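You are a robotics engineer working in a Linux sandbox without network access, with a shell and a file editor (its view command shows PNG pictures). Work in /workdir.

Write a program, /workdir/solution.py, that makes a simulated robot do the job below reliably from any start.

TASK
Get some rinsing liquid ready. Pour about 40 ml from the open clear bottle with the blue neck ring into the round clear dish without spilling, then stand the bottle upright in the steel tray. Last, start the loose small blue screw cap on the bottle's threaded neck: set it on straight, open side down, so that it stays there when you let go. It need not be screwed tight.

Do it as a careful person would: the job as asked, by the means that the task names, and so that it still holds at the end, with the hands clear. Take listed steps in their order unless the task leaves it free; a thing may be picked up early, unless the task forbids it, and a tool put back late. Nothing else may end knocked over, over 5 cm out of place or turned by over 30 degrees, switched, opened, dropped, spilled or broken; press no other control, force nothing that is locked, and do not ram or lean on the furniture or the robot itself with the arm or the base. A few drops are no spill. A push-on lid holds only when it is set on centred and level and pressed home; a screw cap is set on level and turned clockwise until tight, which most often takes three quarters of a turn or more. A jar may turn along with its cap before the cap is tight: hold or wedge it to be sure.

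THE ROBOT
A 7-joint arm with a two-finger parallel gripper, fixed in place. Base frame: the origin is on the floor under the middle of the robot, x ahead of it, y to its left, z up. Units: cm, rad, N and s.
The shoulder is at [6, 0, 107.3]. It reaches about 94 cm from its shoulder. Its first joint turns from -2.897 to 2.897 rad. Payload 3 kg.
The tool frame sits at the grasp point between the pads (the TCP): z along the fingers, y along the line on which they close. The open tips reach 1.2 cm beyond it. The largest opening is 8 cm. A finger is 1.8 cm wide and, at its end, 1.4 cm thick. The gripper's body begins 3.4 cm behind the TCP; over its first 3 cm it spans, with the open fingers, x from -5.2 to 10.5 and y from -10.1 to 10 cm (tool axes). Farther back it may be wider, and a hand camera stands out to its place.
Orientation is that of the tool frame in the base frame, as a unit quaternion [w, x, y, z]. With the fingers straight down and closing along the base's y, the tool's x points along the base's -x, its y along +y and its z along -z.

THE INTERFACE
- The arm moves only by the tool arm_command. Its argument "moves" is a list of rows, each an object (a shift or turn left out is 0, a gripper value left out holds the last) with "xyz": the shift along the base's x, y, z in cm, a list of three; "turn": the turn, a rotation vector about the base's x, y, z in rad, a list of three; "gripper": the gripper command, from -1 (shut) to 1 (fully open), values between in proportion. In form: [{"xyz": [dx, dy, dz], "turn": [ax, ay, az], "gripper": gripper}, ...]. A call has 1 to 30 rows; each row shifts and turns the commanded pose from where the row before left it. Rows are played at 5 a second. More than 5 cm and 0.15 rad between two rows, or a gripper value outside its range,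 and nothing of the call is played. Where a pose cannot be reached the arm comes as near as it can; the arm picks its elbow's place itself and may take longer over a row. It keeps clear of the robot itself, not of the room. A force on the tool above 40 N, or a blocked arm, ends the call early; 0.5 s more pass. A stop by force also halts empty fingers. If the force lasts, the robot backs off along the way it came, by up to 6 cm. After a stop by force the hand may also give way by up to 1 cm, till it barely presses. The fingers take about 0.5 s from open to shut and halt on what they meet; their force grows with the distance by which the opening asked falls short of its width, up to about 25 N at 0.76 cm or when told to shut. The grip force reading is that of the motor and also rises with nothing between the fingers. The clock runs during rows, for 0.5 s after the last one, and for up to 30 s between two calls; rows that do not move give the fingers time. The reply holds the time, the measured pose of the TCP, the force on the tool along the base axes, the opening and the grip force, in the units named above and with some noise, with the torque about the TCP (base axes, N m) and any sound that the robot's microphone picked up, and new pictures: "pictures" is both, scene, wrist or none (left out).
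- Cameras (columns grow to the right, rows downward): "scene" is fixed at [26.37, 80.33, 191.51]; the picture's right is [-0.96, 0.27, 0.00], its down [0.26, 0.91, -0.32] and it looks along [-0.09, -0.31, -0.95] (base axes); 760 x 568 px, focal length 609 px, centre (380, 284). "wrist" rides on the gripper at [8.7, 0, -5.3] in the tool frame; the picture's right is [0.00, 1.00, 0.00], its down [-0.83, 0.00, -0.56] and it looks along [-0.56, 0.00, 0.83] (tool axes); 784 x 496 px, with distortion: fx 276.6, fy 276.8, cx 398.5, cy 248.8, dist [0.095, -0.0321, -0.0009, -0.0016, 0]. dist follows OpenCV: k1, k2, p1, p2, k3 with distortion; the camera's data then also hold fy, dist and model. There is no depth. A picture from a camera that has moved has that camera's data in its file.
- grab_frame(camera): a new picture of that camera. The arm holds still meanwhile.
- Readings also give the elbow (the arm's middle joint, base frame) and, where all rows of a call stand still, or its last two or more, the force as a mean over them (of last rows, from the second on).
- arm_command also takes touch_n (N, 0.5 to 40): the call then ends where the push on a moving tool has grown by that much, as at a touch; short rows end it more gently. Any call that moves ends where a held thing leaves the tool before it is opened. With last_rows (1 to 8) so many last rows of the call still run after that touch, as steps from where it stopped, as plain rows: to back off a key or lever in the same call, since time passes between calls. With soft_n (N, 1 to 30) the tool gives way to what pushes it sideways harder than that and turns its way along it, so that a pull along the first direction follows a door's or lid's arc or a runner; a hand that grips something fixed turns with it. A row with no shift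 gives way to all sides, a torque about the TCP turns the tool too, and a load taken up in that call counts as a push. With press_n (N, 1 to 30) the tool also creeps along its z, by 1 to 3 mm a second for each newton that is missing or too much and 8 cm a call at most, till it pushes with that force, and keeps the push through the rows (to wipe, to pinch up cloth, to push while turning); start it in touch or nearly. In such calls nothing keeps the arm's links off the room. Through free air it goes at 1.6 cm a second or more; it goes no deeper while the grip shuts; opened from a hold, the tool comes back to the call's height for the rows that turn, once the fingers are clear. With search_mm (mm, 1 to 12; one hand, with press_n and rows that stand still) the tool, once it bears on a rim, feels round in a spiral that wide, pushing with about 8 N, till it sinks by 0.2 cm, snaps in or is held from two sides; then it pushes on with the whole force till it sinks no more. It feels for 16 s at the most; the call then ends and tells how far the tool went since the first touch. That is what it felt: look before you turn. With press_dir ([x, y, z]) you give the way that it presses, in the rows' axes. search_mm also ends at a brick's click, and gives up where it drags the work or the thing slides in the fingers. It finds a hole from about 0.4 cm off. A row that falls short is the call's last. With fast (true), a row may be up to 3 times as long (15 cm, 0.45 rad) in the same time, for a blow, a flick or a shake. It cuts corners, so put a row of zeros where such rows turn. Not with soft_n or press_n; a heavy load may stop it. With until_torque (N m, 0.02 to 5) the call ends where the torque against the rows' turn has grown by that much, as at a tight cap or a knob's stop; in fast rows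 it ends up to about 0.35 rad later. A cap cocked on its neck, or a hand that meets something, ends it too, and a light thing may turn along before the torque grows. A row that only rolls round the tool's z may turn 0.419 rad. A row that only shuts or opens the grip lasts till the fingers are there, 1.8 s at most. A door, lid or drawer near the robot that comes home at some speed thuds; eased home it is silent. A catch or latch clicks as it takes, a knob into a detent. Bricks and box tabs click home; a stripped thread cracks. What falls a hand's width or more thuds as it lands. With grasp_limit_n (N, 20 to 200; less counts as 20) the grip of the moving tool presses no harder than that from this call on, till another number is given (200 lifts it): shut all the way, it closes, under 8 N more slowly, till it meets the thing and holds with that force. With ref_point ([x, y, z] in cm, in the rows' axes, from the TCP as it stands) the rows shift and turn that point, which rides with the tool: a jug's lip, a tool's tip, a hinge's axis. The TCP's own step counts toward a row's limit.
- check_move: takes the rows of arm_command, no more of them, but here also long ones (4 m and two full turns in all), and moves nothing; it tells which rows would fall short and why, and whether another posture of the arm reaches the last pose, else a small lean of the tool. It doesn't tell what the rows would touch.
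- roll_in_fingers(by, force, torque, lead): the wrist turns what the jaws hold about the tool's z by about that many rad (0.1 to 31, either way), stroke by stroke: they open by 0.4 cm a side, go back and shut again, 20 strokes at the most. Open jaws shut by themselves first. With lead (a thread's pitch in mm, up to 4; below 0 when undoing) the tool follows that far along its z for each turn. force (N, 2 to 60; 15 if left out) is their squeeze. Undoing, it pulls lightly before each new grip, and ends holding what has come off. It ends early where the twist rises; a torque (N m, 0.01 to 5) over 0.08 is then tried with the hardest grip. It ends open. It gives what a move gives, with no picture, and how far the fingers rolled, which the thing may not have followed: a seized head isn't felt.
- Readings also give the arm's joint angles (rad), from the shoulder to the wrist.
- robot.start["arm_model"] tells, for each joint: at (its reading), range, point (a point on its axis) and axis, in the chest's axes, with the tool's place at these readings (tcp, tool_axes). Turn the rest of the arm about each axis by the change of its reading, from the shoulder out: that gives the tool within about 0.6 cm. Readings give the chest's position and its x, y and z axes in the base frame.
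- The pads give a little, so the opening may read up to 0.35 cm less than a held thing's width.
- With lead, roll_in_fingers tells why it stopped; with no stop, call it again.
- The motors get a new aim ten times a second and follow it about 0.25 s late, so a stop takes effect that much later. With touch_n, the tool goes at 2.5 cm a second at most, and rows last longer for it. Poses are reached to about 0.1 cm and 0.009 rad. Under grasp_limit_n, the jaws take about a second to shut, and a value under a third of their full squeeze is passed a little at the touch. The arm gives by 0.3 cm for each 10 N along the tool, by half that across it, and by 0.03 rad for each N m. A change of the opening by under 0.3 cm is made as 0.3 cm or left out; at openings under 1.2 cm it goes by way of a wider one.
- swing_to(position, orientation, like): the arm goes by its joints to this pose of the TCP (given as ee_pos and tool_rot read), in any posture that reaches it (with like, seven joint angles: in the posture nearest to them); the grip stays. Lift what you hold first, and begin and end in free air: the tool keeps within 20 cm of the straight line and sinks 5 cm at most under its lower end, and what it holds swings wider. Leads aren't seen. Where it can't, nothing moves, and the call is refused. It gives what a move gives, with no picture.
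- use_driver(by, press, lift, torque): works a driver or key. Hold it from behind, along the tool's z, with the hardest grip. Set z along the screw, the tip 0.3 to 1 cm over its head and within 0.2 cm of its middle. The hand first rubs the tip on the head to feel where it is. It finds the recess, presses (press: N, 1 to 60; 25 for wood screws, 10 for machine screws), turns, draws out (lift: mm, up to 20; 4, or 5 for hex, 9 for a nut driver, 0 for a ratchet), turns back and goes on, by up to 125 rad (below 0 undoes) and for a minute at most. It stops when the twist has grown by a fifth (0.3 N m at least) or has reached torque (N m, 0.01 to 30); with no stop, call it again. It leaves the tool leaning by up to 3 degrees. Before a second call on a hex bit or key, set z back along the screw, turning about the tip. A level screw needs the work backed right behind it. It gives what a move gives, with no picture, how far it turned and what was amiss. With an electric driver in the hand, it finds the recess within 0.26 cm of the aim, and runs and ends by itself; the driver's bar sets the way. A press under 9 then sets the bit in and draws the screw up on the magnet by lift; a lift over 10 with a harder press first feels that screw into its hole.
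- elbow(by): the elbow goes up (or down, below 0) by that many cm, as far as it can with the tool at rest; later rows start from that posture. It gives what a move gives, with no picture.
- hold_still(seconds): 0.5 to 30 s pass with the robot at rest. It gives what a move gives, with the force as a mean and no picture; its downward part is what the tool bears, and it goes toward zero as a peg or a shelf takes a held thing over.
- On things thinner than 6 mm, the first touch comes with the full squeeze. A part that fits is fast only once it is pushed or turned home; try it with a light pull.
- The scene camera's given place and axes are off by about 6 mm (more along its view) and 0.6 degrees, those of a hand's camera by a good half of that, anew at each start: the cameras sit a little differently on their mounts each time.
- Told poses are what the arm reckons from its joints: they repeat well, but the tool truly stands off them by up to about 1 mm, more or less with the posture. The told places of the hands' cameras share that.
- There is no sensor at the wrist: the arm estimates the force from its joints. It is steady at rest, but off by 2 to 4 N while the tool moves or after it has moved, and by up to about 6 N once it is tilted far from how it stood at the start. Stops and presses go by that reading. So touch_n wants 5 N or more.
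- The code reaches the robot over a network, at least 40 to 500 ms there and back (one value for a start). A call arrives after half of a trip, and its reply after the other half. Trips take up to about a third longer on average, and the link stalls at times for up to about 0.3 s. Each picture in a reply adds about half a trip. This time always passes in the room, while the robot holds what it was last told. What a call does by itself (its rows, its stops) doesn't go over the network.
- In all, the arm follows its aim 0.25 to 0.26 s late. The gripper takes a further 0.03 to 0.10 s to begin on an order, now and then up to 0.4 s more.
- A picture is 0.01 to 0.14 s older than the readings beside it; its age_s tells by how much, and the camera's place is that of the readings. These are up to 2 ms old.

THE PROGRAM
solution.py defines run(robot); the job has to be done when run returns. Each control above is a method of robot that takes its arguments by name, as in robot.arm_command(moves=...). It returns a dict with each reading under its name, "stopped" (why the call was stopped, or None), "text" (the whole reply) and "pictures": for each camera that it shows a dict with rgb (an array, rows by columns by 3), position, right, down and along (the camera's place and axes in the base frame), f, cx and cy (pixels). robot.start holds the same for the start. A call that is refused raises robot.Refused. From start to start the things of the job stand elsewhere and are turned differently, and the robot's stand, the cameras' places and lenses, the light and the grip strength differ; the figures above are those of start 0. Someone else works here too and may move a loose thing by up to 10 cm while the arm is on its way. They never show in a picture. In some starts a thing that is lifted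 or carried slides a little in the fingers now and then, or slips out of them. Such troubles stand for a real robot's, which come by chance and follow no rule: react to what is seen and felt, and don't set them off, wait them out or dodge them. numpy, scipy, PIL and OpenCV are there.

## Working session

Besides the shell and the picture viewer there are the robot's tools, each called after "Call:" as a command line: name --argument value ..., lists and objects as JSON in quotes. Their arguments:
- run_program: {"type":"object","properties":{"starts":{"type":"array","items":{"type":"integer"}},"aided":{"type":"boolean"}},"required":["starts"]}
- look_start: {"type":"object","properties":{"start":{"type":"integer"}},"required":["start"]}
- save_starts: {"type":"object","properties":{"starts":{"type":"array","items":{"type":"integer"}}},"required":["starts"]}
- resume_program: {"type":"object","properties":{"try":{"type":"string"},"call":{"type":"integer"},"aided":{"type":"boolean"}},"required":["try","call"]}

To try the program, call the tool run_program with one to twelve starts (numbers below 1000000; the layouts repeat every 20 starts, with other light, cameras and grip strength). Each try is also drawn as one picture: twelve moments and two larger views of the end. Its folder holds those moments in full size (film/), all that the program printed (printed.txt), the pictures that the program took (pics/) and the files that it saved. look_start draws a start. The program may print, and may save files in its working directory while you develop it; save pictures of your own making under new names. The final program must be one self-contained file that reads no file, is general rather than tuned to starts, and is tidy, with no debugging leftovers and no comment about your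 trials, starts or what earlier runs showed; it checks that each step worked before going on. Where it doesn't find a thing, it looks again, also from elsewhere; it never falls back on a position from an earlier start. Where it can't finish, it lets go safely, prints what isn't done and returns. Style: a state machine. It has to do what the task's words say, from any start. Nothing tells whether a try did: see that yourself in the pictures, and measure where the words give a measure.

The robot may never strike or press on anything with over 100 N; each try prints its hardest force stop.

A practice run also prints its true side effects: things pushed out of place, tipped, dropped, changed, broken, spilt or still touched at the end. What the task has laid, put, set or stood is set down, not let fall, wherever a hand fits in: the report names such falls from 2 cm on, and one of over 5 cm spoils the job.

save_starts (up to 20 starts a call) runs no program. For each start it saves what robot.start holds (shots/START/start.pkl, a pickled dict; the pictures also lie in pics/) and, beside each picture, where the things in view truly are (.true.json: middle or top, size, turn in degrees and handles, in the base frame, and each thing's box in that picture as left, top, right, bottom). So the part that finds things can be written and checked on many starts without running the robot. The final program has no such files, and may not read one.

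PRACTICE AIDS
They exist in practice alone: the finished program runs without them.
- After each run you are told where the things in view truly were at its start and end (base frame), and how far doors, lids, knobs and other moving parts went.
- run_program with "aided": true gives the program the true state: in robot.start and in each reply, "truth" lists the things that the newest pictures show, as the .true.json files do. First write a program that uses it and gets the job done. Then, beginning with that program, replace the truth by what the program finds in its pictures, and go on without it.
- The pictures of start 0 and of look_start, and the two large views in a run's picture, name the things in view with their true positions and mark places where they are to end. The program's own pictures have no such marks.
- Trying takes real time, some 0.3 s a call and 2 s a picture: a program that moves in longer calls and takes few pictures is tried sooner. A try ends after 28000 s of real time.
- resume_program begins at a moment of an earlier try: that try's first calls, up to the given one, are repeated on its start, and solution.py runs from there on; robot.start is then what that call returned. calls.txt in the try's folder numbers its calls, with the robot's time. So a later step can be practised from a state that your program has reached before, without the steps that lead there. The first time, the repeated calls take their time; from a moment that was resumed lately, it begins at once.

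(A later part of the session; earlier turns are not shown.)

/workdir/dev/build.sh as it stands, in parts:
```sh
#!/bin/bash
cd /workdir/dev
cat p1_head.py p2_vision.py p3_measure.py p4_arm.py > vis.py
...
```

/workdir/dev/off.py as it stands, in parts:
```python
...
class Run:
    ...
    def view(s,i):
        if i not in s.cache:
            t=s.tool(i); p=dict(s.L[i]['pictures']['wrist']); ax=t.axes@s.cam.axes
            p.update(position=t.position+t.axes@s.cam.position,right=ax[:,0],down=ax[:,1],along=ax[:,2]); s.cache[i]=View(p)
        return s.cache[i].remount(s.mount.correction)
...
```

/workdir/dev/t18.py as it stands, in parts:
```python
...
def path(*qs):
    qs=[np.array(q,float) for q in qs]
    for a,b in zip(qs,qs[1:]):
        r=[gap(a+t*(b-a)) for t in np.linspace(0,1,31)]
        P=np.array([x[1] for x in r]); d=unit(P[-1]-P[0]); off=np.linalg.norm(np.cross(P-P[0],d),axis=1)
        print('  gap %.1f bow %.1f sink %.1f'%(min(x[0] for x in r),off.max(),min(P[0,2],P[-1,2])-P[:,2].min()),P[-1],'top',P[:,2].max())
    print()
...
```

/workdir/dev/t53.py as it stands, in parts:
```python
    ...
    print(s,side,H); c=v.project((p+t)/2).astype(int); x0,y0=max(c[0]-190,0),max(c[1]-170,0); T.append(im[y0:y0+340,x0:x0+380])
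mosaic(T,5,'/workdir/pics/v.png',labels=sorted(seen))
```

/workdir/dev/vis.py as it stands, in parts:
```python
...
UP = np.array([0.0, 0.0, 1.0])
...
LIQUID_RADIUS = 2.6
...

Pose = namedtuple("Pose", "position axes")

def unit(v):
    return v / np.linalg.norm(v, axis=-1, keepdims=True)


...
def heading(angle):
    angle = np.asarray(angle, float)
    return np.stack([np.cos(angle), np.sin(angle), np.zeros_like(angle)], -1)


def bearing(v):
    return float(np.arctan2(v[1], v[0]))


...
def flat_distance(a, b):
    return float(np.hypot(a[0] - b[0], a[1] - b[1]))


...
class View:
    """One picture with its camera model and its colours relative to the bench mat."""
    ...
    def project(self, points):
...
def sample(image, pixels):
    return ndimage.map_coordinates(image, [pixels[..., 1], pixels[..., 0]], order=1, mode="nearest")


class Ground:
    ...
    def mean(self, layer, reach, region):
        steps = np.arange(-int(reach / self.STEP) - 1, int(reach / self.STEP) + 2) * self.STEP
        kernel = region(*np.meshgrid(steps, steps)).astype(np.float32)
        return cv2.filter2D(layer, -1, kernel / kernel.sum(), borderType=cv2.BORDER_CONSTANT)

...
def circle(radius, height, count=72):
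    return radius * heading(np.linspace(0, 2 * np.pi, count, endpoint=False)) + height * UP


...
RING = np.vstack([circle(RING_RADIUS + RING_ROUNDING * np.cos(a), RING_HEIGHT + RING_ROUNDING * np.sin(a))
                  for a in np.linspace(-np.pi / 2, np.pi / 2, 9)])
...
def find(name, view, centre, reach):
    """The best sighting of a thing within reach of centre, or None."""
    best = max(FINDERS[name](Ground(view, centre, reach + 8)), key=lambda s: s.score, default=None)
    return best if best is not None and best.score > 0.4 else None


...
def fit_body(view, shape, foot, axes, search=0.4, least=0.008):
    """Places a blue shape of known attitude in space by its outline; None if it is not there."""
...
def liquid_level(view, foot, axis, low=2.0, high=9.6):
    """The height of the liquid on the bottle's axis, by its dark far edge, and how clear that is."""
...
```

Call:
run_program --starts '[112,113,114,115,116,117,118,119,2003,30006,41014,777017]'

```text
start 112: the program ran to its end; ended at 219 s after 128 calls; force stops 0; side effects: none; picture: runs/035_start112/film.png
truly, at the start (base frame, cm): alcohol bottle middle [26.6, 71.1, 93.4], turned -6.0 degrees; rinsing dish middle [60.7, 64.5, 88.0], turned -99.0 degrees; steel parts tray top [1.3, 67.6, 86.3], turned -28.0 degrees; lid middle [12.0, 60.0, 86.8], turned 0.0 degrees; steel parts tray middle [1.3, 67.6, 87.1], turned -26.0 degrees
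truly, at the end (base frame, cm): alcohol bottle middle [1.1, 67.8, 93.8], turned 4.0 degrees; rinsing dish middle [60.7, 64.5, 88.0], turned -99.0 degrees; lid middle [1.1, 67.8, 101.0], turned -57.0 degrees; steel parts tray middle [1.3, 67.6, 87.1], turned -26.0 degrees; marker pen middle [-5.5, 78.5, 86.9], turned 4.0 degrees; green circuit board middle [10.0, 81.0, 86.7], turned 5.0 degrees; aluminium work block middle [-5.0, 86.0, 87.0], turned 20.0 degrees; precision screwdriver middle [-1.7, 93.5, 86.8], turned -66.0 degrees; wire splice middle [23.0, 80.5, 86.3], turned -5.0 degrees; blue circuit board middle [10.0, 92.0, 86.7], turned 12.0 degrees; solder wire dispenser middle [-19.5, 91.4, 86.7], turned 90.0 degrees; red circuit board middle [21.0, 95.0, 86.7], turned -8.0 degrees
truly, parts that move: cell tester button slides from 0 (shut) to 2 (open) mm: -0 at the start, -0 to -0 on the way, -0 at the end; cell charger button slides from 0 (shut) to 2 (open) mm: -0 at the start, -0 to -0 on the way, -0 at the end; alcohol spray bottle trigger turns from 0 (shut) to 20 (open) degrees: -0 at the start, -0 to -0 on the way, -0 at the end
0 s: survey
0 s: view_tray
10 s: view_dish
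14 s: view_bottle
26 s: grasp_bottle
42 s: judge_amount
  0.0 ml poured so far
42 s: pour
77 s: judge_amount
  30.6 ml poured so far
77 s: pour
101 s: judge_amount
  33.1 ml poured so far
101 s: pour
125 s: judge_amount
  39.5 ml poured so far
125 s: stand_bottle
157 s: view_tray
162 s: view_neck
176 s: view_cap
180 s: grasp_cap
192 s: bring_cap
199 s: set_cap
216 s: check_cap
done: pour 40 ml into the dish
done: stand the bottle in the tray
done: start the cap on the neck

start 113: the program ran to its end; ended at 172 s after 113 calls; force stops 0; side effects: none; picture: runs/035_start113/film.png
truly, at the start (base frame, cm): alcohol bottle middle [22.5, 60.0, 93.4], turned 178.0 degrees; rinsing dish middle [52.2, 62.0, 88.0], turned -134.0 degrees; steel parts tray top [9.3, 66.8, 86.3], turned -4.0 degrees; lid middle [7.0, 55.0, 86.8], turned 0.0 degrees; steel parts tray middle [9.3, 66.8, 87.1], turned -2.0 degrees
truly, at the end (base frame, cm): alcohol bottle middle [9.3, 66.8, 93.8], turned -162.0 degrees; rinsing dish middle [52.2, 62.0, 88.0], turned -134.0 degrees; lid middle [9.3, 66.8, 101.0], turned -55.0 degrees; steel parts tray middle [9.3, 66.8, 87.1], turned -2.0 degrees; green circuit board middle [5.0, 76.0, 86.7], turned 5.0 degrees; wire splice middle [18.0, 75.5, 86.3], turned -5.0 degrees; marker pen middle [-10.5, 73.5, 86.9], turned 4.0 degrees; blue circuit board middle [5.0, 87.0, 86.7], turned 12.0 degrees; aluminium work block middle [-10.0, 81.0, 87.0], turned 20.0 degrees; red circuit board middle [16.0, 90.0, 86.7], turned -8.0 degrees; precision screwdriver middle [33.5, 82.1, 86.8], turned -104.0 degrees; precision screwdriver middle [-6.7, 88.5, 86.8], turned -66.0 degrees; cell charger button middle [7.8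, 97.5, 88.2], slid to -0.0 (shut 0.0, open 0.2); insulating tape middle [28.0, 92.0, 86.9], turned 0.0 degrees
truly, parts that move: cell tester button slides from 0 (shut) to 2 (open) mm: -0 at the start, -0 to -0 on the way, -0 at the end; hot air gun switch turns from -12 (shut) to 12 (open) degrees: -12 at the start, -12 to -12 on the way, -12 at the end; alcohol spray bottle trigger turns from 0 (shut) to 20 (open) degrees: -0 at the start, -0 to -0 on the way, -0 at the end; cell charger button slides from 0 (shut) to 2 (open) mm: -0 at the start, -0 to -0 on the way, -0 at the end
0 s: survey
0 s: view_tray
9 s: view_dish
12 s: view_bottle
25 s: grasp_bottle
42 s: judge_amount
  0.0 ml poured so far
42 s: pour
72 s: judge_amount
  26.8 ml poured so far
72 s: pour
94 s: judge_amount
  36.5 ml poured so far
94 s: stand_bottle
119 s: view_tray
123 s: view_neck
134 s: view_cap
138 s: grasp_cap
148 s: bring_cap
155 s: set_cap
170 s: check_cap
done: pour 40 ml into the dish
done: stand the bottle in the tray
done: start the cap on the neck

start 114: the program ran to its end; ended at 173 s after 117 calls; force stops 0; side effects: none; picture: runs/035_start114/film.png
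truly, at the start (base frame, cm): alcohol bottle middle [57.5, 16.8, 93.4], turned -30.0 degrees; rinsing dish middle [72.5, 0.4, 88.0], turned -87.0 degrees; steel parts tray top [37.4, 48.2, 86.3], turned -149.0 degrees; lid middle [47.4, 30.4, 86.8], turned -45.0 degrees; steel parts tray middle [37.4, 48.2, 87.1], turned -147.0 degrees; green circuit board middle [60.8, 46.7, 86.7], turned -40.0 degrees; wire splice middle [69.7, 37.1, 86.3], turned -50.0 degrees
truly, at the end (base frame, cm): alcohol bottle middle [37.2, 48.0, 93.8], turned -2.0 degrees; rinsing dish middle [72.5, 0.4, 88.0], turned -87.0 degrees; lid middle [37.2, 48.0, 101.0], turned -104.0 degrees; steel parts tray middle [37.4, 48.2, 87.1], turned -147.0 degrees; marker pen middle [48.1, 55.9, 86.9], turned -41.0 degrees; aluminium work block middle [53.7, 60.8, 87.0], turned -25.0 degrees; green circuit board middle [60.8, 46.7, 86.7], turned -40.0 degrees; precision screwdriver middle [61.4, 63.8, 86.8], turned -111.0 degrees; solder wire dispenser middle [47.3, 74.9, 86.7], turned 45.0 degrees; medium sleeve bundle middle [22.3, 76.8, 87.5], turned -21.0 degrees; blue circuit board middle [68.6, 54.4, 86.7], turned -33.0 degrees
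truly, parts that move: cell tester button slides from 0 (shut) to 2 (open) mm: -0 at the start, -0 to -0 on the way, -0 at the end; cell charger button slides from 0 (shut) to 2 (open) mm: -0 at the start, -0 to -0 on the way, -0 at the end
0 s: survey
0 s: view_tray
8 s: view_dish
11 s: view_bottle
23 s: grasp_bottle
40 s: judge_amount
  0.0 ml poured so far
40 s: pour
68 s: judge_amount
  31.9 ml poured so far
68 s: pour
90 s: judge_amount
  41.6 ml poured so far
90 s: stand_bottle
  the bottle has slid by 0.30 cm
119 s: view_tray
123 s: view_neck
135 s: view_cap
138 s: grasp_cap
148 s: bring_cap
  the cap has slid by 0.27 cm
156 s: set_cap
170 s: check_cap
done: pour 40 ml into the dish
done: stand the bottle in the tray
done: start the cap on the neck

start 115: the program ran to its end; ended at 161 s after 115 calls; force stops 0; side effects: none; picture: runs/035_start115/film.png
truly, at the start (base frame, cm): alcohol bottle middle [17.7, 61.0, 93.4], turned 146.0 degrees; rinsing dish middle [54.6, 64.4, 88.0], turned 143.0 degrees; steel parts tray top [5.0, 72.0, 86.3], turned -2.0 degrees; lid middle [7.0, 60.0, 86.8], turned 0.0 degrees
truly, at the end (base frame, cm): alcohol bottle middle [5.3, 71.8, 93.8], turned 160.0 degrees; rinsing dish middle [54.6, 64.4, 88.0], turned 143.0 degrees; lid middle [5.3, 71.8, 101.0], turned -51.0 degrees; steel parts tray middle [5.0, 72.0, 87.1], turned 0.0 degrees; green circuit board middle [5.0, 81.0, 86.7], turned 5.0 degrees; wire splice middle [18.0, 80.5, 86.3], turned -5.0 degrees; marker pen middle [-10.5, 78.5, 86.9], turned 4.0 degrees; aluminium work block middle [-10.0, 86.0, 87.0], turned 20.0 degrees; blue circuit board middle [5.0, 92.0, 86.7], turned 12.0 degrees; precision screwdriver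 middle [-6.7, 93.5, 86.8], turned -66.0 degrees; red circuit board middle [16.0, 95.0, 86.7], turned -8.0 degrees; cell charger button middle [7.8, 102.5, 88.2], slid to -0.0 (shut 0.0, open 0.2); precision screwdriver middle [33.5, 87.1, 86.8], turned -104.0 degrees; insulating tape middle [28.0, 97.0, 86.9], turned 0.0 degrees; cell charger middle [5.0, 106.0, 87.6], turned 0.0 degrees
truly, parts that move: cell tester button slides from 0 (shut) to 2 (open) mm: -0 at the start, -0 to -0 on the way, -0 at the end; cell charger button slides from 0 (shut) to 2 (open) mm: -0 at the start, -0 to -0 on the way, -0 at the end; alcohol spray bottle trigger turns from 0 (shut) to 20 (open) degrees: -0 at the start, -0 to -0 on the way, -0 at the end
0 s: survey
0 s: view_tray
9 s: view_dish
11 s: view_bottle
23 s: grasp_bottle
36 s: judge_amount
  0.0 ml poured so far
36 s: pour
66 s: judge_amount
  32.7 ml poured so far
66 s: pour
87 s: judge_amount
  40.4 ml poured so far
87 s: stand_bottle
111 s: view_tray
115 s: view_neck
125 s: view_cap
129 s: grasp_cap
138 s: bring_cap
145 s: set_cap
159 s: check_cap
done: pour 40 ml into the dish
done: stand the bottle in the tray
done: start the cap on the neck

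start 116: the program ran to its end; ended at 174 s after 115 calls; force stops 0; side effects: none; picture: runs/035_start116/film.png
truly, at the start (base frame, cm): alcohol bottle middle [26.2, 64.6, 93.4], turned 39.0 degrees; rinsing dish middle [53.5, 70.9, 88.0], turned 56.0 degrees; steel parts tray top [-0.2, 50.8, 86.3], turned -162.0 degrees; lid middle [12.0, 55.0, 86.8], turned 0.0 degrees; steel parts tray middle [-0.2, 50.8, 87.1], turned -160.0 degrees; green circuit board middle [10.0, 76.0, 86.7], turned 5.0 degrees; wire splice middle [23.0, 75.5, 86.3], turned -5.0 degrees
truly, at the end (base frame, cm): alcohol bottle middle [-0.4, 50.7, 93.8], turned 66.0 degrees; rinsing dish middle [53.5, 70.9, 88.0], turned 56.0 degrees; lid middle [-0.4, 50.7, 101.0], turned -54.0 degrees; steel parts tray middle [-0.2, 50.8, 87.1], turned -160.0 degrees; marker pen middle [-5.5, 73.5, 86.9], turned 4.0 degrees; green circuit board middle [10.0, 76.0, 86.7], turned 5.0 degrees; aluminium work block middle [-5.0, 81.0, 87.0], turned 20.0 degrees
truly, parts that move: cell tester button slides from 0 (shut) to 2 (open) mm: -0 at the start, -0 to -0 on the way, -0 at the end; hot air gun switch turns from -12 (shut) to 12 (open) degrees: -12 at the start, -12 to -12 on the way, -12 at the end; cell charger button slides from 0 (shut) to 2 (open) mm: -0 at the start, -0 to -0 on the way, -0 at the end; alcohol spray bottle trigger turns from 0 (shut) to 20 (open) degrees: -0 at the start, -0 to -0 on the way, -0 at the end
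0 s: survey
0 s: view_tray
9 s: view_dish
13 s: view_bottle
25 s: grasp_bottle
41 s: judge_amount
  0.0 ml poured so far
41 s: pour
69 s: judge_amount
  28.0 ml poured so far
69 s: pour
92 s: judge_amount
  36.5 ml poured so far
92 s: stand_bottle
118 s: view_tray
123 s: view_neck
135 s: view_cap
139 s: grasp_cap
150 s: bring_cap
157 s: set_cap
172 s: check_cap
done: pour 40 ml into the dish
done: stand the bottle in the tray
done: start the cap on the neck

start 117: the program ran to its end; ended at 176 s after 125 calls; force stops 0; side effects: none; picture: runs/035_start117/film.png
truly, at the start (base frame, cm): alcohol bottle middle [21.8, 72.8, 93.4], turned 65.0 degrees; rinsing dish middle [50.9, 56.5, 88.0], turned -170.0 degrees; steel parts tray top [2.5, 60.7, 86.3], turned 89.0 degrees; lid middle [12.0, 60.0, 86.8], turned 0.0 degrees
truly, at the end (base frame, cm): alcohol bottle middle [2.4, 62.3, 93.8], turned 48.0 degrees; rinsing dish middle [50.9, 56.5, 88.0], turned -170.0 degrees; lid middle [2.4, 62.3, 101.0], turned -58.0 degrees; steel parts tray middle [2.5, 60.7, 87.1], turned 91.0 degrees; marker pen middle [-5.5, 78.5, 86.9], turned 4.0 degrees; green circuit board middle [10.0, 81.0, 86.7], turned 5.0 degrees; aluminium work block middle [-5.0, 86.0, 87.0], turned 20.0 degrees; wire splice middle [23.0, 80.5, 86.3], turned -5.0 degrees; precision screwdriver middle [-1.7, 93.5, 86.8], turned -66.0 degrees; blue circuit board middle [10.0, 92.0, 86.7], turned 12.0 degrees
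truly, parts that move: carton lid turns from 0 (shut) to 120 (open) degrees: -0 at the start, -0 to -0 on the way, -0 at the end; cell charger button slides from 0 (shut) to 2 (open) mm: -0 at the start, -0 to -0 on the way, -0 at the end; cell tester button slides from 0 (shut) to 2 (open) mm: -0 at the start, -0 to -0 on the way, -0 at the end; hot air gun switch turns from -12 (shut) to 12 (open) degrees: -12 at the start, -12 to -12 on the way, -12 at the end
0 s: survey
0 s: leave_mast
20 s: survey
20 s: view_tray
26 s: view_dish
30 s: view_bottle
41 s: grasp_bottle
54 s: judge_amount
  0.0 ml poured so far
54 s: pour
82 s: judge_amount
  28.9 ml poured so far
82 s: pour
102 s: judge_amount
  42.0 ml poured so far
102 s: stand_bottle
126 s: view_tray
130 s: view_neck
141 s: view_cap
144 s: grasp_cap
153 s: bring_cap
160 s: set_cap
174 s: check_cap
done: pour 40 ml into the dish
done: stand the bottle in the tray
done: start the cap on the neck

start 118: the program ran to its end; ended at 156 s after 113 calls; force stops 0; side effects: none; picture: runs/035_start118/film.png
truly, at the start (base frame, cm): alcohol bottle middle [28.8, 50.6, 93.4], turned 91.0 degrees; rinsing dish middle [48.1, 67.5, 88.0], turned 54.0 degrees; steel parts tray top [4.0, 61.2, 86.3], turned -97.0 degrees; lid middle [12.0, 55.0, 86.8], turned 0.0 degrees; steel parts tray middle [4.0, 61.2, 87.1], turned -95.0 degrees
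truly, at the end (base frame, cm): alcohol bottle middle [4.3, 62.7, 93.8], turned 122.0 degrees; rinsing dish middle [48.1, 67.5, 88.0], turned 54.0 degrees; lid middle [4.3, 62.7, 101.0], turned -59.0 degrees; steel parts tray middle [4.0, 61.2, 87.1], turned -95.0 degrees; marker pen middle [-5.5, 73.5, 86.9], turned 4.0 degrees; green circuit board middle [10.0, 76.0, 86.7], turned 5.0 degrees; aluminium work block middle [-5.0, 81.0, 87.0], turned 20.0 degrees; wire splice middle [23.0, 75.5, 86.3], turned -5.0 degrees; blue circuit board middle [10.0, 87.0, 86.7], turned 12.0 degrees; precision screwdriver middle [-1.7, 88.5, 86.8], turned -66.0 degrees; red circuit board middle [21.0, 90.0, 86.7], turned -8.0 degrees
truly, parts that move: cell tester button slides from 0 (shut) to 2 (open) mm: -0 at the start, -0 to -0 on the way, -0 at the end; hot air gun switch turns from -12 (shut) to 12 (open) degrees: -12 at the start, -12 to -12 on the way, -12 at the end; cell charger button slides from 0 (shut) to 2 (open) mm: -0 at the start, -0 to -0 on the way, -0 at the end
0 s: survey
0 s: view_tray
9 s: view_dish
12 s: view_bottle
24 s: grasp_bottle
39 s: judge_amount
  0.0 ml poured so far
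39 s: pour
64 s: judge_amount
  27.6 ml poured so far
64 s: pour
84 s: judge_amount
  40.8 ml poured so far
84 s: stand_bottle
106 s: view_tray
111 s: view_neck
122 s: view_cap
125 s: grasp_cap
135 s: bring_cap
141 s: set_cap
154 s: check_cap
done: pour 40 ml into the dish
done: stand the bottle in the tray
done: start the cap on the neck

start 119: the program ran to its end; ended at 233 s after 138 calls; force stops 0; side effects: none; picture: runs/035_start119/film.png
truly, at the start (base frame, cm): alcohol bottle middle [55.1, 15.3, 93.4], turned 50.0 degrees; rinsing dish middle [75.3, 1.2, 88.0], turned -35.0 degrees; steel parts tray top [29.1, 45.2, 86.3], turned -67.0 degrees; lid middle [43.8, 33.9, 86.8], turned -45.0 degrees
truly, at the end (base frame, cm): alcohol bottle middle [29.1, 45.2, 93.8], turned 76.0 degrees; rinsing dish middle [75.3, 1.2, 88.0], turned -35.0 degrees; lid middle [29.1, 45.2, 101.0], turned -106.0 degrees; steel parts tray middle [29.1, 45.2, 87.1], turned -65.0 degrees; marker pen middle [44.5, 59.4, 86.9], turned -41.0 degrees; aluminium work block middle [50.2, 64.3, 87.0], turned -25.0 degrees; green circuit board middle [57.3, 50.2, 86.7], turned -40.0 degrees
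truly, parts that move: cell tester button slides from 0 (shut) to 2 (open) mm: -0 at the start, -0 to -0 on the way, -0 at the end; alcohol spray bottle trigger turns from 0 (shut) to 20 (open) degrees: -0 at the start, -0 to -0 on the way, -0 at the end; cell charger button slides from 0 (shut) to 2 (open) mm: -0 at the start, -0 to -0 on the way, -0 at the end
0 s: survey
0 s: view_tray
7 s: view_dish
11 s: view_bottle
24 s: grasp_bottle
42 s: judge_amount
  0.0 ml poured so far
42 s: pour
73 s: judge_amount
  31.4 ml poured so far
73 s: pour
  the bottle has slid by 0.67 cm
96 s: regrip
107 s: view_bottle
121 s: grasp_bottle
138 s: judge_amount
  42.0 ml poured so far
138 s: stand_bottle
174 s: view_tray
178 s: view_neck
191 s: view_cap
196 s: grasp_cap
207 s: bring_cap
214 s: set_cap
230 s: check_cap
done: pour 40 ml into the dish
done: stand the bottle in the tray
done: start the cap on the neck

start 2003: the program ran to its end; ended at 165 s after 114 calls; force stops 0; side effects: none; picture: runs/035_start2003/film.png
truly, at the start (base frame, cm): alcohol bottle middle [65.5, 18.9, 93.4], turned 174.0 degrees; rinsing dish middle [74.7, 8.6, 88.0], turned -79.0 degrees; steel parts tray top [32.2, 42.9, 86.3], turned -34.0 degrees; lid middle [47.4, 30.4, 86.8], turned -45.0 degrees
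truly, at the end (base frame, cm): alcohol bottle middle [32.1, 42.9, 93.8], turned -179.0 degrees; rinsing dish middle [74.7, 8.6, 88.0], turned -78.0 degrees; lid middle [32.1, 42.9, 101.0], turned -105.0 degrees; steel parts tray middle [32.2, 42.9, 87.1], turned -32.0 degrees; marker pen middle [48.1, 55.9, 86.9], turned -41.0 degrees; aluminium work block middle [53.7, 60.8, 87.0], turned -25.0 degrees; green circuit board middle [60.8, 46.7, 86.7], turned -40.0 degrees
truly, parts that move: cell tester button slides from 0 (shut) to 2 (open) mm: -0 at the start, -0 to -0 on the way, -0 at the end; cell charger button slides from 0 (shut) to 2 (open) mm: -0 at the start, -0 to -0 on the way, -0 at the end
0 s: survey
0 s: view_tray
6 s: view_dish
10 s: view_bottle
23 s: grasp_bottle
39 s: judge_amount
  0.0 ml poured so far
39 s: pour
64 s: judge_amount
  27.2 ml poured so far
64 s: pour
86 s: judge_amount
  37.4 ml poured so far
86 s: stand_bottle
113 s: view_tray
117 s: view_neck
128 s: view_cap
132 s: grasp_cap
142 s: bring_cap
149 s: set_cap
163 s: check_cap
done: pour 40 ml into the dish
done: stand the bottle in the tray
done: start the cap on the neck

start 30006: the program ran to its end; ended at 160 s after 115 calls; force stops 0; side effects: none; picture: runs/035_start30006/film.png
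truly, at the start (base frame, cm): alcohol bottle middle [57.9, 26.2, 93.4], turned -42.0 degrees; rinsing dish middle [83.7, 14.1, 88.0], turned -137.0 degrees; steel parts tray top [39.5, 52.5, 86.3], turned 132.0 degrees; lid middle [47.4, 37.5, 86.8], turned -45.0 degrees
truly, at the end (base frame, cm): alcohol bottle middle [39.3, 52.4, 93.8], turned -28.0 degrees; rinsing dish middle [83.7, 14.1, 88.0], turned -137.0 degrees; lid middle [39.3, 52.4, 101.0], turned -96.0 degrees; steel parts tray middle [39.5, 52.5, 87.1], turned 134.0 degrees; marker pen middle [48.1, 62.9, 86.9], turned -41.0 degrees; aluminium work block middle [53.7, 67.9, 87.0], turned -25.0 degrees; green circuit board middle [60.8, 53.7, 86.7], turned -40.0 degrees; precision screwdriver middle [61.4, 70.9, 86.8], turned -111.0 degrees; blue circuit board middle [68.6, 61.5, 86.7], turned -33.0 degrees; solder wire dispenser middle [47.3, 81.9, 86.7], turned 45.0 degrees; wire splice middle [69.7, 44.2, 86.3], turned -50.0 degrees
truly, parts that move: cell tester button slides from 0 (shut) to 2 (open) mm: -0 at the start, -0 to -0 on the way, -0 at the end; alcohol spray bottle trigger turns from 0 (shut) to 20 (open) degrees: -0 at the start, -0 to -0 on the way, -0 at the end; cell charger button slides from 0 (shut) to 2 (open) mm: -0 at the start, -0 to -0 on the way, -0 at the end; carton lid turns from 0 (shut) to 120 (open) degrees: -0 at the start, -0 to -0 on the way, -0 at the end
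0 s: survey
0 s: view_tray
8 s: view_dish
10 s: view_bottle
21 s: grasp_bottle
36 s: judge_amount
  0.0 ml poured so far
36 s: pour
63 s: judge_amount
  33.6 ml poured so far
63 s: pour
83 s: judge_amount
  42.5 ml poured so far
83 s: stand_bottle
109 s: view_tray
113 s: view_neck
124 s: view_cap
128 s: grasp_cap
137 s: bring_cap
144 s: set_cap
158 s: check_cap
done: pour 40 ml into the dish
done: stand the bottle in the tray
done: start the cap on the neck

start 41014: the program ran to its end; ended at 159 s after 122 calls; force stops 0; side effects: none; picture: runs/035_start41014/film.png
truly, at the start (base frame, cm): alcohol bottle middle [57.5, 16.8, 93.4], turned -30.0 degrees; rinsing dish middle [72.5, 0.4, 88.0], turned -87.0 degrees; steel parts tray top [37.4, 48.2, 86.3], turned -149.0 degrees; lid middle [47.4, 30.4, 86.8], turned -45.0 degrees; steel parts tray middle [37.4, 48.2, 87.1], turned -147.0 degrees; marker pen middle [48.1, 55.9, 86.9], turned -41.0 degrees
truly, at the end (base frame, cm): alcohol bottle middle [37.5, 48.1, 93.8], turned 5.0 degrees; rinsing dish middle [72.5, 0.4, 88.0], turned -87.0 degrees; lid middle [37.5, 48.1, 101.0], turned -107.0 degrees; steel parts tray middle [37.4, 48.2, 87.1], turned -147.0 degrees; marker pen middle [48.1, 55.9, 86.9], turned -41.0 degrees; aluminium work block middle [53.7, 60.8, 87.0], turned -25.0 degrees; green circuit board middle [60.8, 46.7, 86.7], turned -40.0 degrees; precision screwdriver middle [61.4, 63.8, 86.8], turned -111.0 degrees; solder wire dispenser middle [47.3, 74.9, 86.7], turned 45.0 degrees; medium sleeve bundle middle [22.3, 76.8, 87.5], turned -21.0 degrees; blue circuit board middle [68.6, 54.4, 86.7], turned -33.0 degrees
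truly, parts that move: cell tester button slides from 0 (shut) to 2 (open) mm: -0 at the start, -0 to -0 on the way, -0 at the end; cell charger button slides from 0 (shut) to 2 (open) mm: -0 at the start, -0 to -0 on the way, -0 at the end
0 s: survey
0 s: view_tray
9 s: view_dish
12 s: view_bottle
23 s: grasp_bottle
39 s: judge_amount
  0.0 ml poured so far
39 s: pour
65 s: judge_amount
  28.9 ml poured so far
65 s: pour
86 s: judge_amount
  39.5 ml poured so far
86 s: stand_bottle
111 s: view_tray
115 s: view_neck
125 s: view_cap
129 s: grasp_cap
137 s: bring_cap
144 s: set_cap
157 s: check_cap
done: pour 40 ml into the dish
done: stand the bottle in the tray
done: start the cap on the neck

start 777017: the program ran to its end; ended at 165 s after 117 calls; force stops 0; side effects: none; picture: runs/035_start777017/film.png
truly, at the start (base frame, cm): alcohol bottle middle [21.8, 72.8, 93.4], turned 65.0 degrees; rinsing dish middle [50.9, 56.5, 88.0], turned -170.0 degrees; steel parts tray top [2.5, 60.7, 86.3], turned 89.0 degrees; lid middle [12.0, 60.0, 86.8], turned 0.0 degrees; steel parts tray middle [2.5, 60.7, 87.1], turned 91.0 degrees; marker pen middle [-5.5, 78.5, 86.9], turned 4.0 degrees
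truly, at the end (base frame, cm): alcohol bottle middle [2.5, 62.4, 93.8], turned 91.0 degrees; rinsing dish middle [50.9, 56.5, 88.0], turned -170.0 degrees; lid middle [2.5, 62.4, 101.0], turned -60.0 degrees; steel parts tray middle [2.5, 60.7, 87.1], turned 91.0 degrees; marker pen middle [-5.5, 78.5, 86.9], turned 4.0 degrees; green circuit board middle [10.0, 81.0, 86.7], turned 5.0 degrees; aluminium work block middle [-5.0, 86.0, 87.0], turned 20.0 degrees; wire splice middle [23.0, 80.5, 86.3], turned -5.0 degrees; precision screwdriver middle [-1.7, 93.5, 86.8], turned -66.0 degrees; blue circuit board middle [10.0, 92.0, 86.7], turned 12.0 degrees
truly, parts that move: cell charger button slides from 0 (shut) to 2 (open) mm: -0 at the start, -0 to -0 on the way, -0 at the end; cell tester button slides from 0 (shut) to 2 (open) mm: -0 at the start, -0 to -0 on the way, -0 at the end; hot air gun switch turns from -12 (shut) to 12 (open) degrees: -12 at the start, -12 to -12 on the way, -12 at the end
0 s: survey
0 s: view_tray
9 s: view_dish
12 s: view_bottle
24 s: grasp_bottle
37 s: judge_amount
  0.0 ml poured so far
37 s: pour
67 s: judge_amount
  32.3 ml poured so far
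67 s: pour
88 s: judge_amount
  39.5 ml poured so far
88 s: stand_bottle
113 s: view_tray
118 s: view_neck
129 s: view_cap
133 s: grasp_cap
143 s: bring_cap
  the cap has slid by 0.36 cm
149 s: set_cap
162 s: check_cap
done: pour 40 ml into the dish
done: stand the bottle in the tray
done: start the cap on the neck
```

```bash
cd /workdir/dev; cat > t55.py <<'E'
import glob,json,re,cv2,numpy as np,sys
sys.path.insert(0,'/workdir/dev')
from vis import *
def load(p):
    j=json.load(open(p[:-4]+'.json')); j['rgb']=cv2.imread(p)[...,::-1]; return j
tiles=[]
for r in sorted(glob.glob('/workdir/runs/033*'))+sorted(glob.glob('/workdir/runs/035*')):
    P=sorted(glob.glob(r+'/pics/*wrist.png'))
    said=re.findall(r'(\S+) ml poured',open(r+'/printed.txt').read())[-1]
    reads=[]
    for k,p in enumerate(P):
        j=load(p)
        if j['position'][2]<104.9 or k==0: continue
        v=View(j); ahead=v.position+v.axes[:,2]*(86-v.position[2])/v.axes[2,2]
        if np.linalg.norm(ahead-v.position)>70: continue
        if 8<k<len(P)-12: continue
        s=find('bottle',v,np.r_[ahead[:2],86.0+(0.37 if k>8 else 0)],18.0)
        if s is None: continue
        f=fit_body(v,RING,s.foot,np.eye(3))
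        if f is None or np.linalg.norm(f+13*UP-v.position)>22: continue
        if flat_distance(f,v.position)<4: continue
        lv,c=liquid_level(v,f,UP,4.0,8.5)
        if c>0.5: reads.append((k>8,lv,c))
    a=[l for e,l,c in reads if not e]; b=[l for e,l,c in reads if e]
    print(r[18:].ljust(12),'said',said,'before',np.round(a,2),'after',np.round(b,2),'-> %.1f'%((np.median(a)-np.median(b))*21.2) if a and b else '')
    im=cv2.imread(P[-1]); t=cv2.resize(im[130:430,250:550],(225,225)); cv2.putText(t,r[23:],(3,16),0,0.55,(0,255,255),2); tiles.append(t)
cv2.imwrite('/workdir/pics/v.png',np.vstack([np.hstack(tiles[k:k+6]) for k in range(0,24,6)]))
E
python3 t55.py
```

```text
start100     said 40.4 before [7.4] after [5.5 7.1] -> 23.3
start101     said 37.4 before [7.3] after [5.7  5.76 5.74 5.76] -> 32.9
start102     said 39.5 before [7.38] after [5.5  5.44] -> 40.5
start103     said 42.5 before [7.42] after [5.26 6.92 6.96] -> 10.6
start104     said 39.5 before [7.36] after [8.22] -> -18.2
start105     said 38.7 before [7.38] after [5.64 5.54 5.94] -> 36.9
start106     said 41.2 before [7.38] after [5.3  5.32 5.24] -> 44.1
start107     said 42.5 before [7.36] after [5.32 5.32 5.3  5.22] -> 43.5
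start108     said 37.4 before [7.32] after [5.64 5.68 5.64 5.66 5.66] -> 35.2
start109     said 37.4 before [7.72] after [5.74 5.68 8.48] -> 42.0
start110     said 41.6 before [7.28] after [5.56 5.46 5.38] -> 38.6
start111     said 40.8 before [7.3] after [5.9  5.44] -> 34.6
start112     said 39.5 before [7.32] after [5.52 5.5  5.4 ] -> 38.6
start113     said 36.5 before [7.28] after [7.06 5.64 8.18] -> 4.7
start114     said 41.6 before [7.26] after [5.94] -> 28.0
start115     said 40.4 before [7.36] after [5.56 5.3  5.46] -> 40.3
start116     said 36.5 before [7.66] after [5.32 5.44 5.44 8.32] -> 47.1
start117     said 42.0 before [7.62] after [5.46 5.46] -> 45.8
start118     said 40.8 before [7.84] after [5.42 5.38 5.32] -> 52.2
start119     said 42.0 before [7.32] after [5.64 5.46 5.4  6.96 6.98] -> 35.6
start2003    said 37.4 before [7.38] after [5.56 6.94] -> 24.0
start30006   said 42.5 before [7.3] after [5.48 5.5 ] -> 38.4
start41014   said 39.5 before [7.3] after [5.6  5.52] -> 36.9
start777017  said 39.5 before [7.7] after [5.32 5.34] -> 50.2
```

View /workdir/pics/v.png

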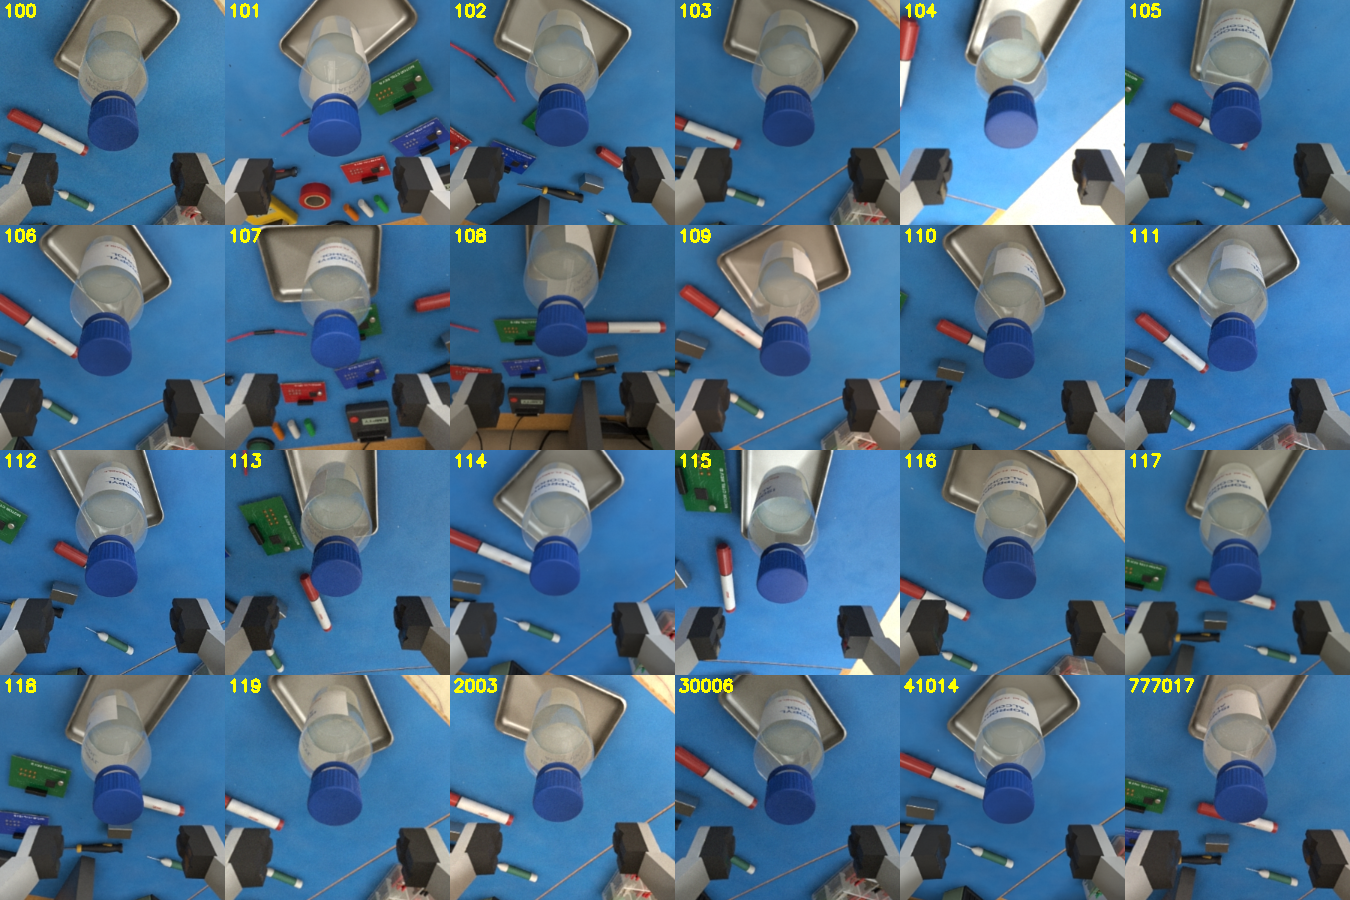

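```bash
cd /workdir/dev; cat > t56.py <<'E'
import glob,json,re,cv2,numpy as np,sys
sys.path.insert(0,'/workdir/dev')
from vis import *
def load(p):
    j=json.load(open(p[:-4]+'.json')); j['rgb']=cv2.imread(p)[...,::-1]; return j
H=np.arange(3.8,8.8,0.02)
def curve(view,foot):
    away=bearing(foot-view.position); angles=np.radians(np.linspace(-80,80,65))
    px=view.project(foot+H[:,None,None]*UP+LIQUID_RADIUS*heading(away+angles))
    t=np.gradient(px,axis=1); o=unit(np.stack([-t[...,1],t[...,0]],-1))
    ev=np.tanh((sample(view.light,px+1.2*o)-sample(view.light,px-1.2*o))/0.04)
    r,c=np.indices(ev.shape)
    return np.array([ndimage.map_coordinates(ev,[r+s*np.sin(angles),c],order=1).mean(1) for s in np.linspace(-10,10,9)]).max(0)
tiles=[];out=[]
for r in sorted(glob.glob('/workdir/runs/033*'))+sorted(glob.glob('/workdir/runs/035*')):
    P=sorted(glob.glob(r+'/pics/*wrist.png'))
    said=float(re.findall(r'(\S+) ml poured',open(r+'/printed.txt').read())[-1])
    C={0:[],1:[]}; show=None
    for k,p in enumerate(P):
        late=k>=len(P)-14
        if not(4<=k<=9 or late): continue
        v=View(load(p))
        if late and v.axes[2,2]>-0.7: continue
        ahead=v.position+v.axes[:,2]*(92-v.position[2])/v.axes[2,2]
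        s=find('bottle',v,np.r_[ahead[:2],86.0+0.37*late],16.0)
        if s is None: continue
        f=fit_body(v,RING,s.foot,np.eye(3))
        if f is None or np.linalg.norm(f+13*UP-v.position)>22 or flat_distance(f,v.position)<4: continue
        C[int(late)].append(curve(v,f))
        if late and (show is None or v.position[2]<show[0].position[2]-1): show=(v,f,p)
    a,b=[np.mean(C[i],0) for i in (0,1)]
    la,lb=H[a.argmax()],H[b.argmax()]
    print(r[18:].ljust(12),'said %.1f'%said,'before %.2f (%d, %.2f) after %.2f (%d, %.2f) -> %.1f ml'%(la,len(C[0]),a.max(),lb,len(C[1]),b.max(),(la-lb)*21.2))
    v,f,p=show; im=cv2.imread(p); c=v.project(f+6*UP).astype(int); z=3
    t=cv2.resize(cv2.getRectSubPix(im,(80,80),tuple(map(float,c))),None,fx=z,fy=z,interpolation=cv2.INTER_CUBIC)
    t=cv2.normalize(t,None,0,255,cv2.NORM_MINMAX)
    for q in v.project(f+circle(LIQUID_RADIUS,la-40/21.2,12)): cv2.circle(t,tuple(((q-c+40)*z).astype(int).tolist()),1,(0,0,255),-1)
    cv2.putText(t,r[23:],(3,16),0,0.55,(0,255,255),2); tiles.append(t)
cv2.imwrite('/workdir/pics/v.png',np.vstack([np.hstack(tiles[k:k+6]) for k in range(0,24,6)]))
E
python3 t56.py
```

```text
start100     said 40.4 before 7.36 (4, 0.93) after 8.70 (5, 0.38) -> -28.4 ml
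start101     said 37.4 before 7.26 (4, 0.87) after 5.70 (6, 0.54) -> 33.1 ml
start102     said 39.5 before 7.38 (3, 0.86) after 8.32 (5, 0.29) -> -19.9 ml
start103     said 42.5 before 7.40 (4, 0.86) after 8.30 (5, 0.32) -> -19.1 ml
start104     said 39.5 before 7.36 (2, 0.82) after 8.36 (6, 0.33) -> -21.2 ml
start105     said 38.7 before 7.38 (4, 0.79) after 5.40 (5, 0.44) -> 42.0 ml
start106     said 41.2 before 7.36 (4, 0.83) after 5.24 (5, 0.52) -> 44.9 ml
start107     said 42.5 before 7.34 (4, 0.78) after 5.26 (5, 0.57) -> 44.1 ml
start108     said 37.4 before 7.32 (4, 0.90) after 5.64 (6, 0.61) -> 35.6 ml
start109     said 37.4 before 7.40 (4, 0.73) after 8.74 (5, 0.29) -> -28.4 ml
start110     said 41.6 before 7.26 (4, 0.88) after 5.38 (5, 0.45) -> 39.9 ml
start111     said 40.8 before 7.32 (4, 0.90) after 8.72 (5, 0.22) -> -29.7 ml
start112     said 39.5 before 7.30 (4, 0.89) after 5.44 (5, 0.58) -> 39.4 ml
start113     said 36.5 before 7.30 (4, 0.86) after 8.38 (6, 0.43) -> -22.9 ml
start114     said 41.6 before 7.28 (4, 0.78) after 5.36 (5, 0.27) -> 40.7 ml
start115     said 40.4 before 7.38 (2, 0.90) after 8.72 (6, 0.27) -> -28.4 ml
start116     said 36.5 before 7.36 (4, 0.77) after 5.40 (5, 0.51) -> 41.6 ml
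start117     said 42.0 before 7.32 (4, 0.77) after 5.32 (5, 0.34) -> 42.4 ml
start118     said 40.8 before 7.32 (4, 0.68) after 5.26 (5, 0.45) -> 43.7 ml
start119     said 42.0 before 7.28 (4, 0.67) after 5.38 (5, 0.58) -> 40.3 ml
start2003    said 37.4 before 7.36 (4, 0.87) after 8.28 (5, 0.31) -> -19.5 ml
start30006   said 42.5 before 7.28 (4, 0.82) after 5.34 (5, 0.37) -> 41.1 ml
start41014   said 39.5 before 7.30 (4, 0.77) after 5.48 (5, 0.35) -> 38.6 ml
start777017  said 39.5 before 7.38 (4, 0.75) after 5.18 (5, 0.38) -> 46.6 ml
```

View /workdir/pics/v.png

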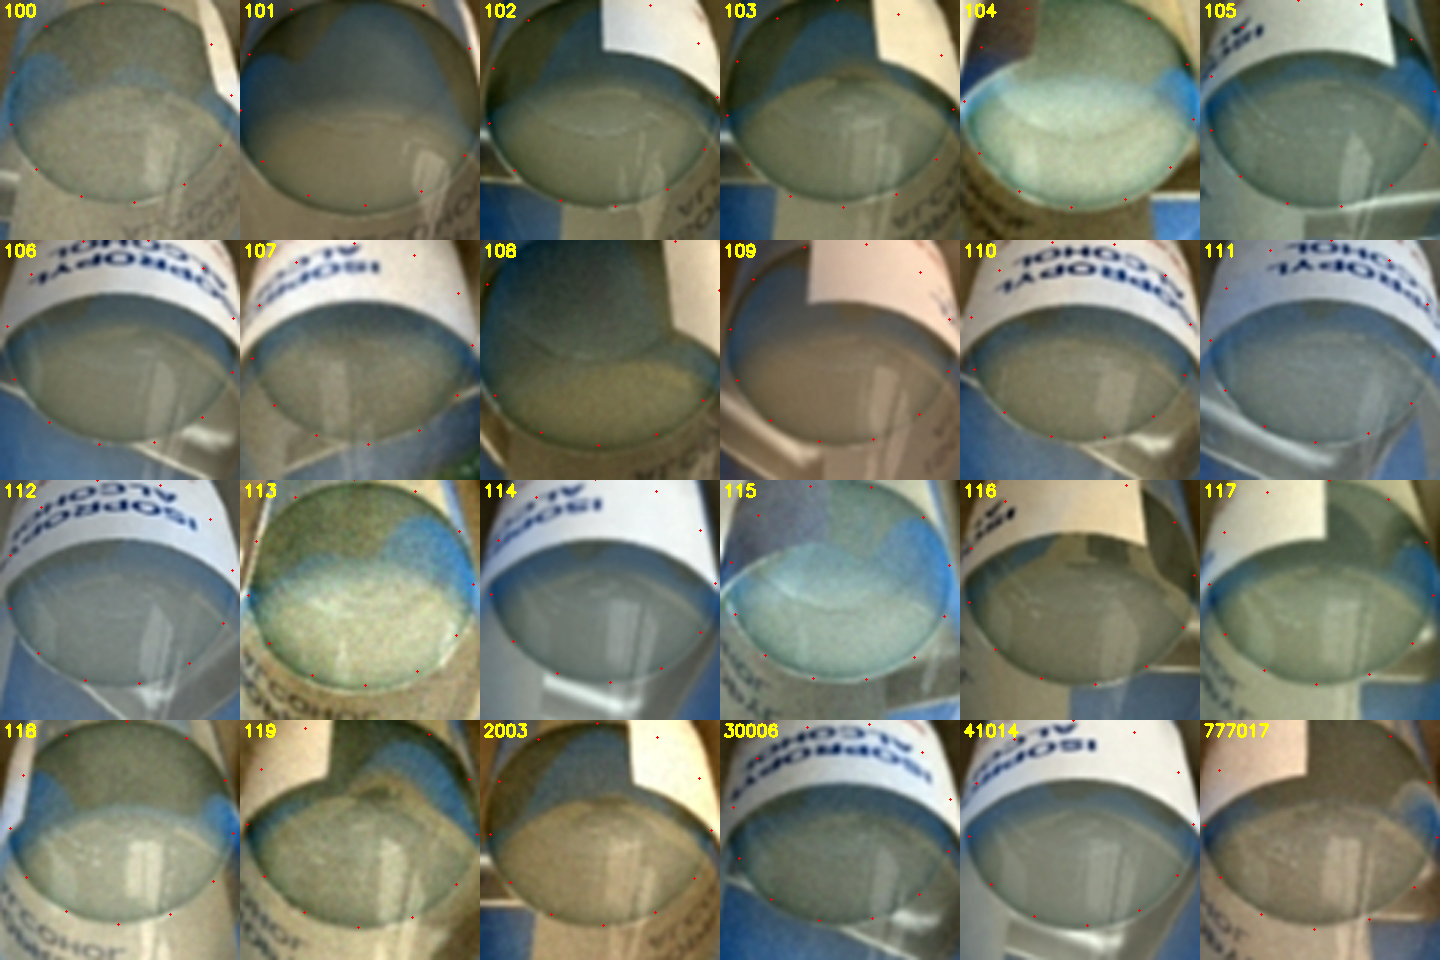

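```bash
cd /workdir/dev; sed -e 's/ev=np.tanh(.*/ev=np.tanh((np.minimum(sample(view.light,px+2.0*o),sample(view.light,px-2.0*o))-sample(view.light,px))\/0.03)/' t56.py > t57.py; python3 t57.py
```

```text
start100     said 40.4 before 7.20 (4, 0.45) after 5.24 (5, 0.16) -> 41.6 ml
start101     said 37.4 before 7.12 (4, 0.24) after 5.52 (6, 0.36) -> 33.9 ml
start102     said 39.5 before 7.24 (3, 0.32) after 5.24 (5, 0.28) -> 42.4 ml
start103     said 42.5 before 7.24 (4, 0.25) after 5.02 (5, -0.00) -> 47.1 ml
start104     said 39.5 before 7.20 (2, 0.45) after 3.80 (6, -0.18) -> 72.1 ml
start105     said 38.7 before 7.24 (4, 0.21) after 5.22 (5, 0.28) -> 42.8 ml
start106     said 41.2 before 7.22 (4, 0.15) after 5.08 (5, 0.37) -> 45.4 ml
start107     said 42.5 before 7.22 (4, 0.06) after 5.02 (5, 0.37) -> 46.6 ml
start108     said 37.4 before 7.14 (4, 0.18) after 5.46 (6, 0.35) -> 35.6 ml
start109     said 37.4 before 7.22 (4, 0.29) after 5.36 (5, -0.02) -> 39.4 ml
start110     said 41.6 before 7.12 (4, 0.20) after 5.20 (5, 0.34) -> 40.7 ml
start111     said 40.8 before 7.14 (4, 0.30) after 5.24 (5, 0.01) -> 40.3 ml
start112     said 39.5 before 7.16 (4, 0.30) after 5.26 (5, 0.46) -> 40.3 ml
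start113     said 36.5 before 7.16 (4, 0.31) after 5.42 (6, -0.03) -> 36.9 ml
start114     said 41.6 before 7.12 (4, 0.16) after 5.16 (5, 0.06) -> 41.6 ml
start115     said 40.4 before 7.22 (2, 0.55) after 5.10 (6, 0.07) -> 44.9 ml
start116     said 36.5 before 7.20 (4, 0.16) after 5.22 (5, 0.32) -> 42.0 ml
start117     said 42.0 before 7.16 (4, 0.18) after 5.14 (5, 0.19) -> 42.8 ml
start118     said 40.8 before 7.20 (4, 0.14) after 5.06 (5, 0.32) -> 45.4 ml
start119     said 42.0 before 7.16 (4, 0.08) after 5.18 (5, 0.28) -> 42.0 ml
start2003    said 37.4 before 7.20 (4, 0.25) after 5.28 (5, -0.05) -> 40.7 ml
start30006   said 42.5 before 7.12 (4, 0.15) after 5.16 (5, 0.23) -> 41.6 ml
start41014   said 39.5 before 7.16 (4, 0.20) after 5.32 (5, 0.17) -> 39.0 ml
start777017  said 39.5 before 7.24 (4, 0.15) after 5.00 (5, 0.29) -> 47.5 ml
```

```bash
cd /workdir; md5sum solution.py runs/033_start100/solution.py runs/035_start777017/solution.py; grep -l "bottle has slid" runs/03[35]*/printed.txt | wc -l; grep -l "cap has slid" runs/03[35]*/printed.txt | wc -l; grep -l "NOT done" runs/03[35]*/printed.txt | wc -l
```

```text
71e12c7717617d96c692651e09360831  solution.py
71e12c7717617d96c692651e09360831  runs/033_start100/solution.py
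71e12c7717617d96c692651e09360831  runs/035_start777017/solution.py
5
5
0
```

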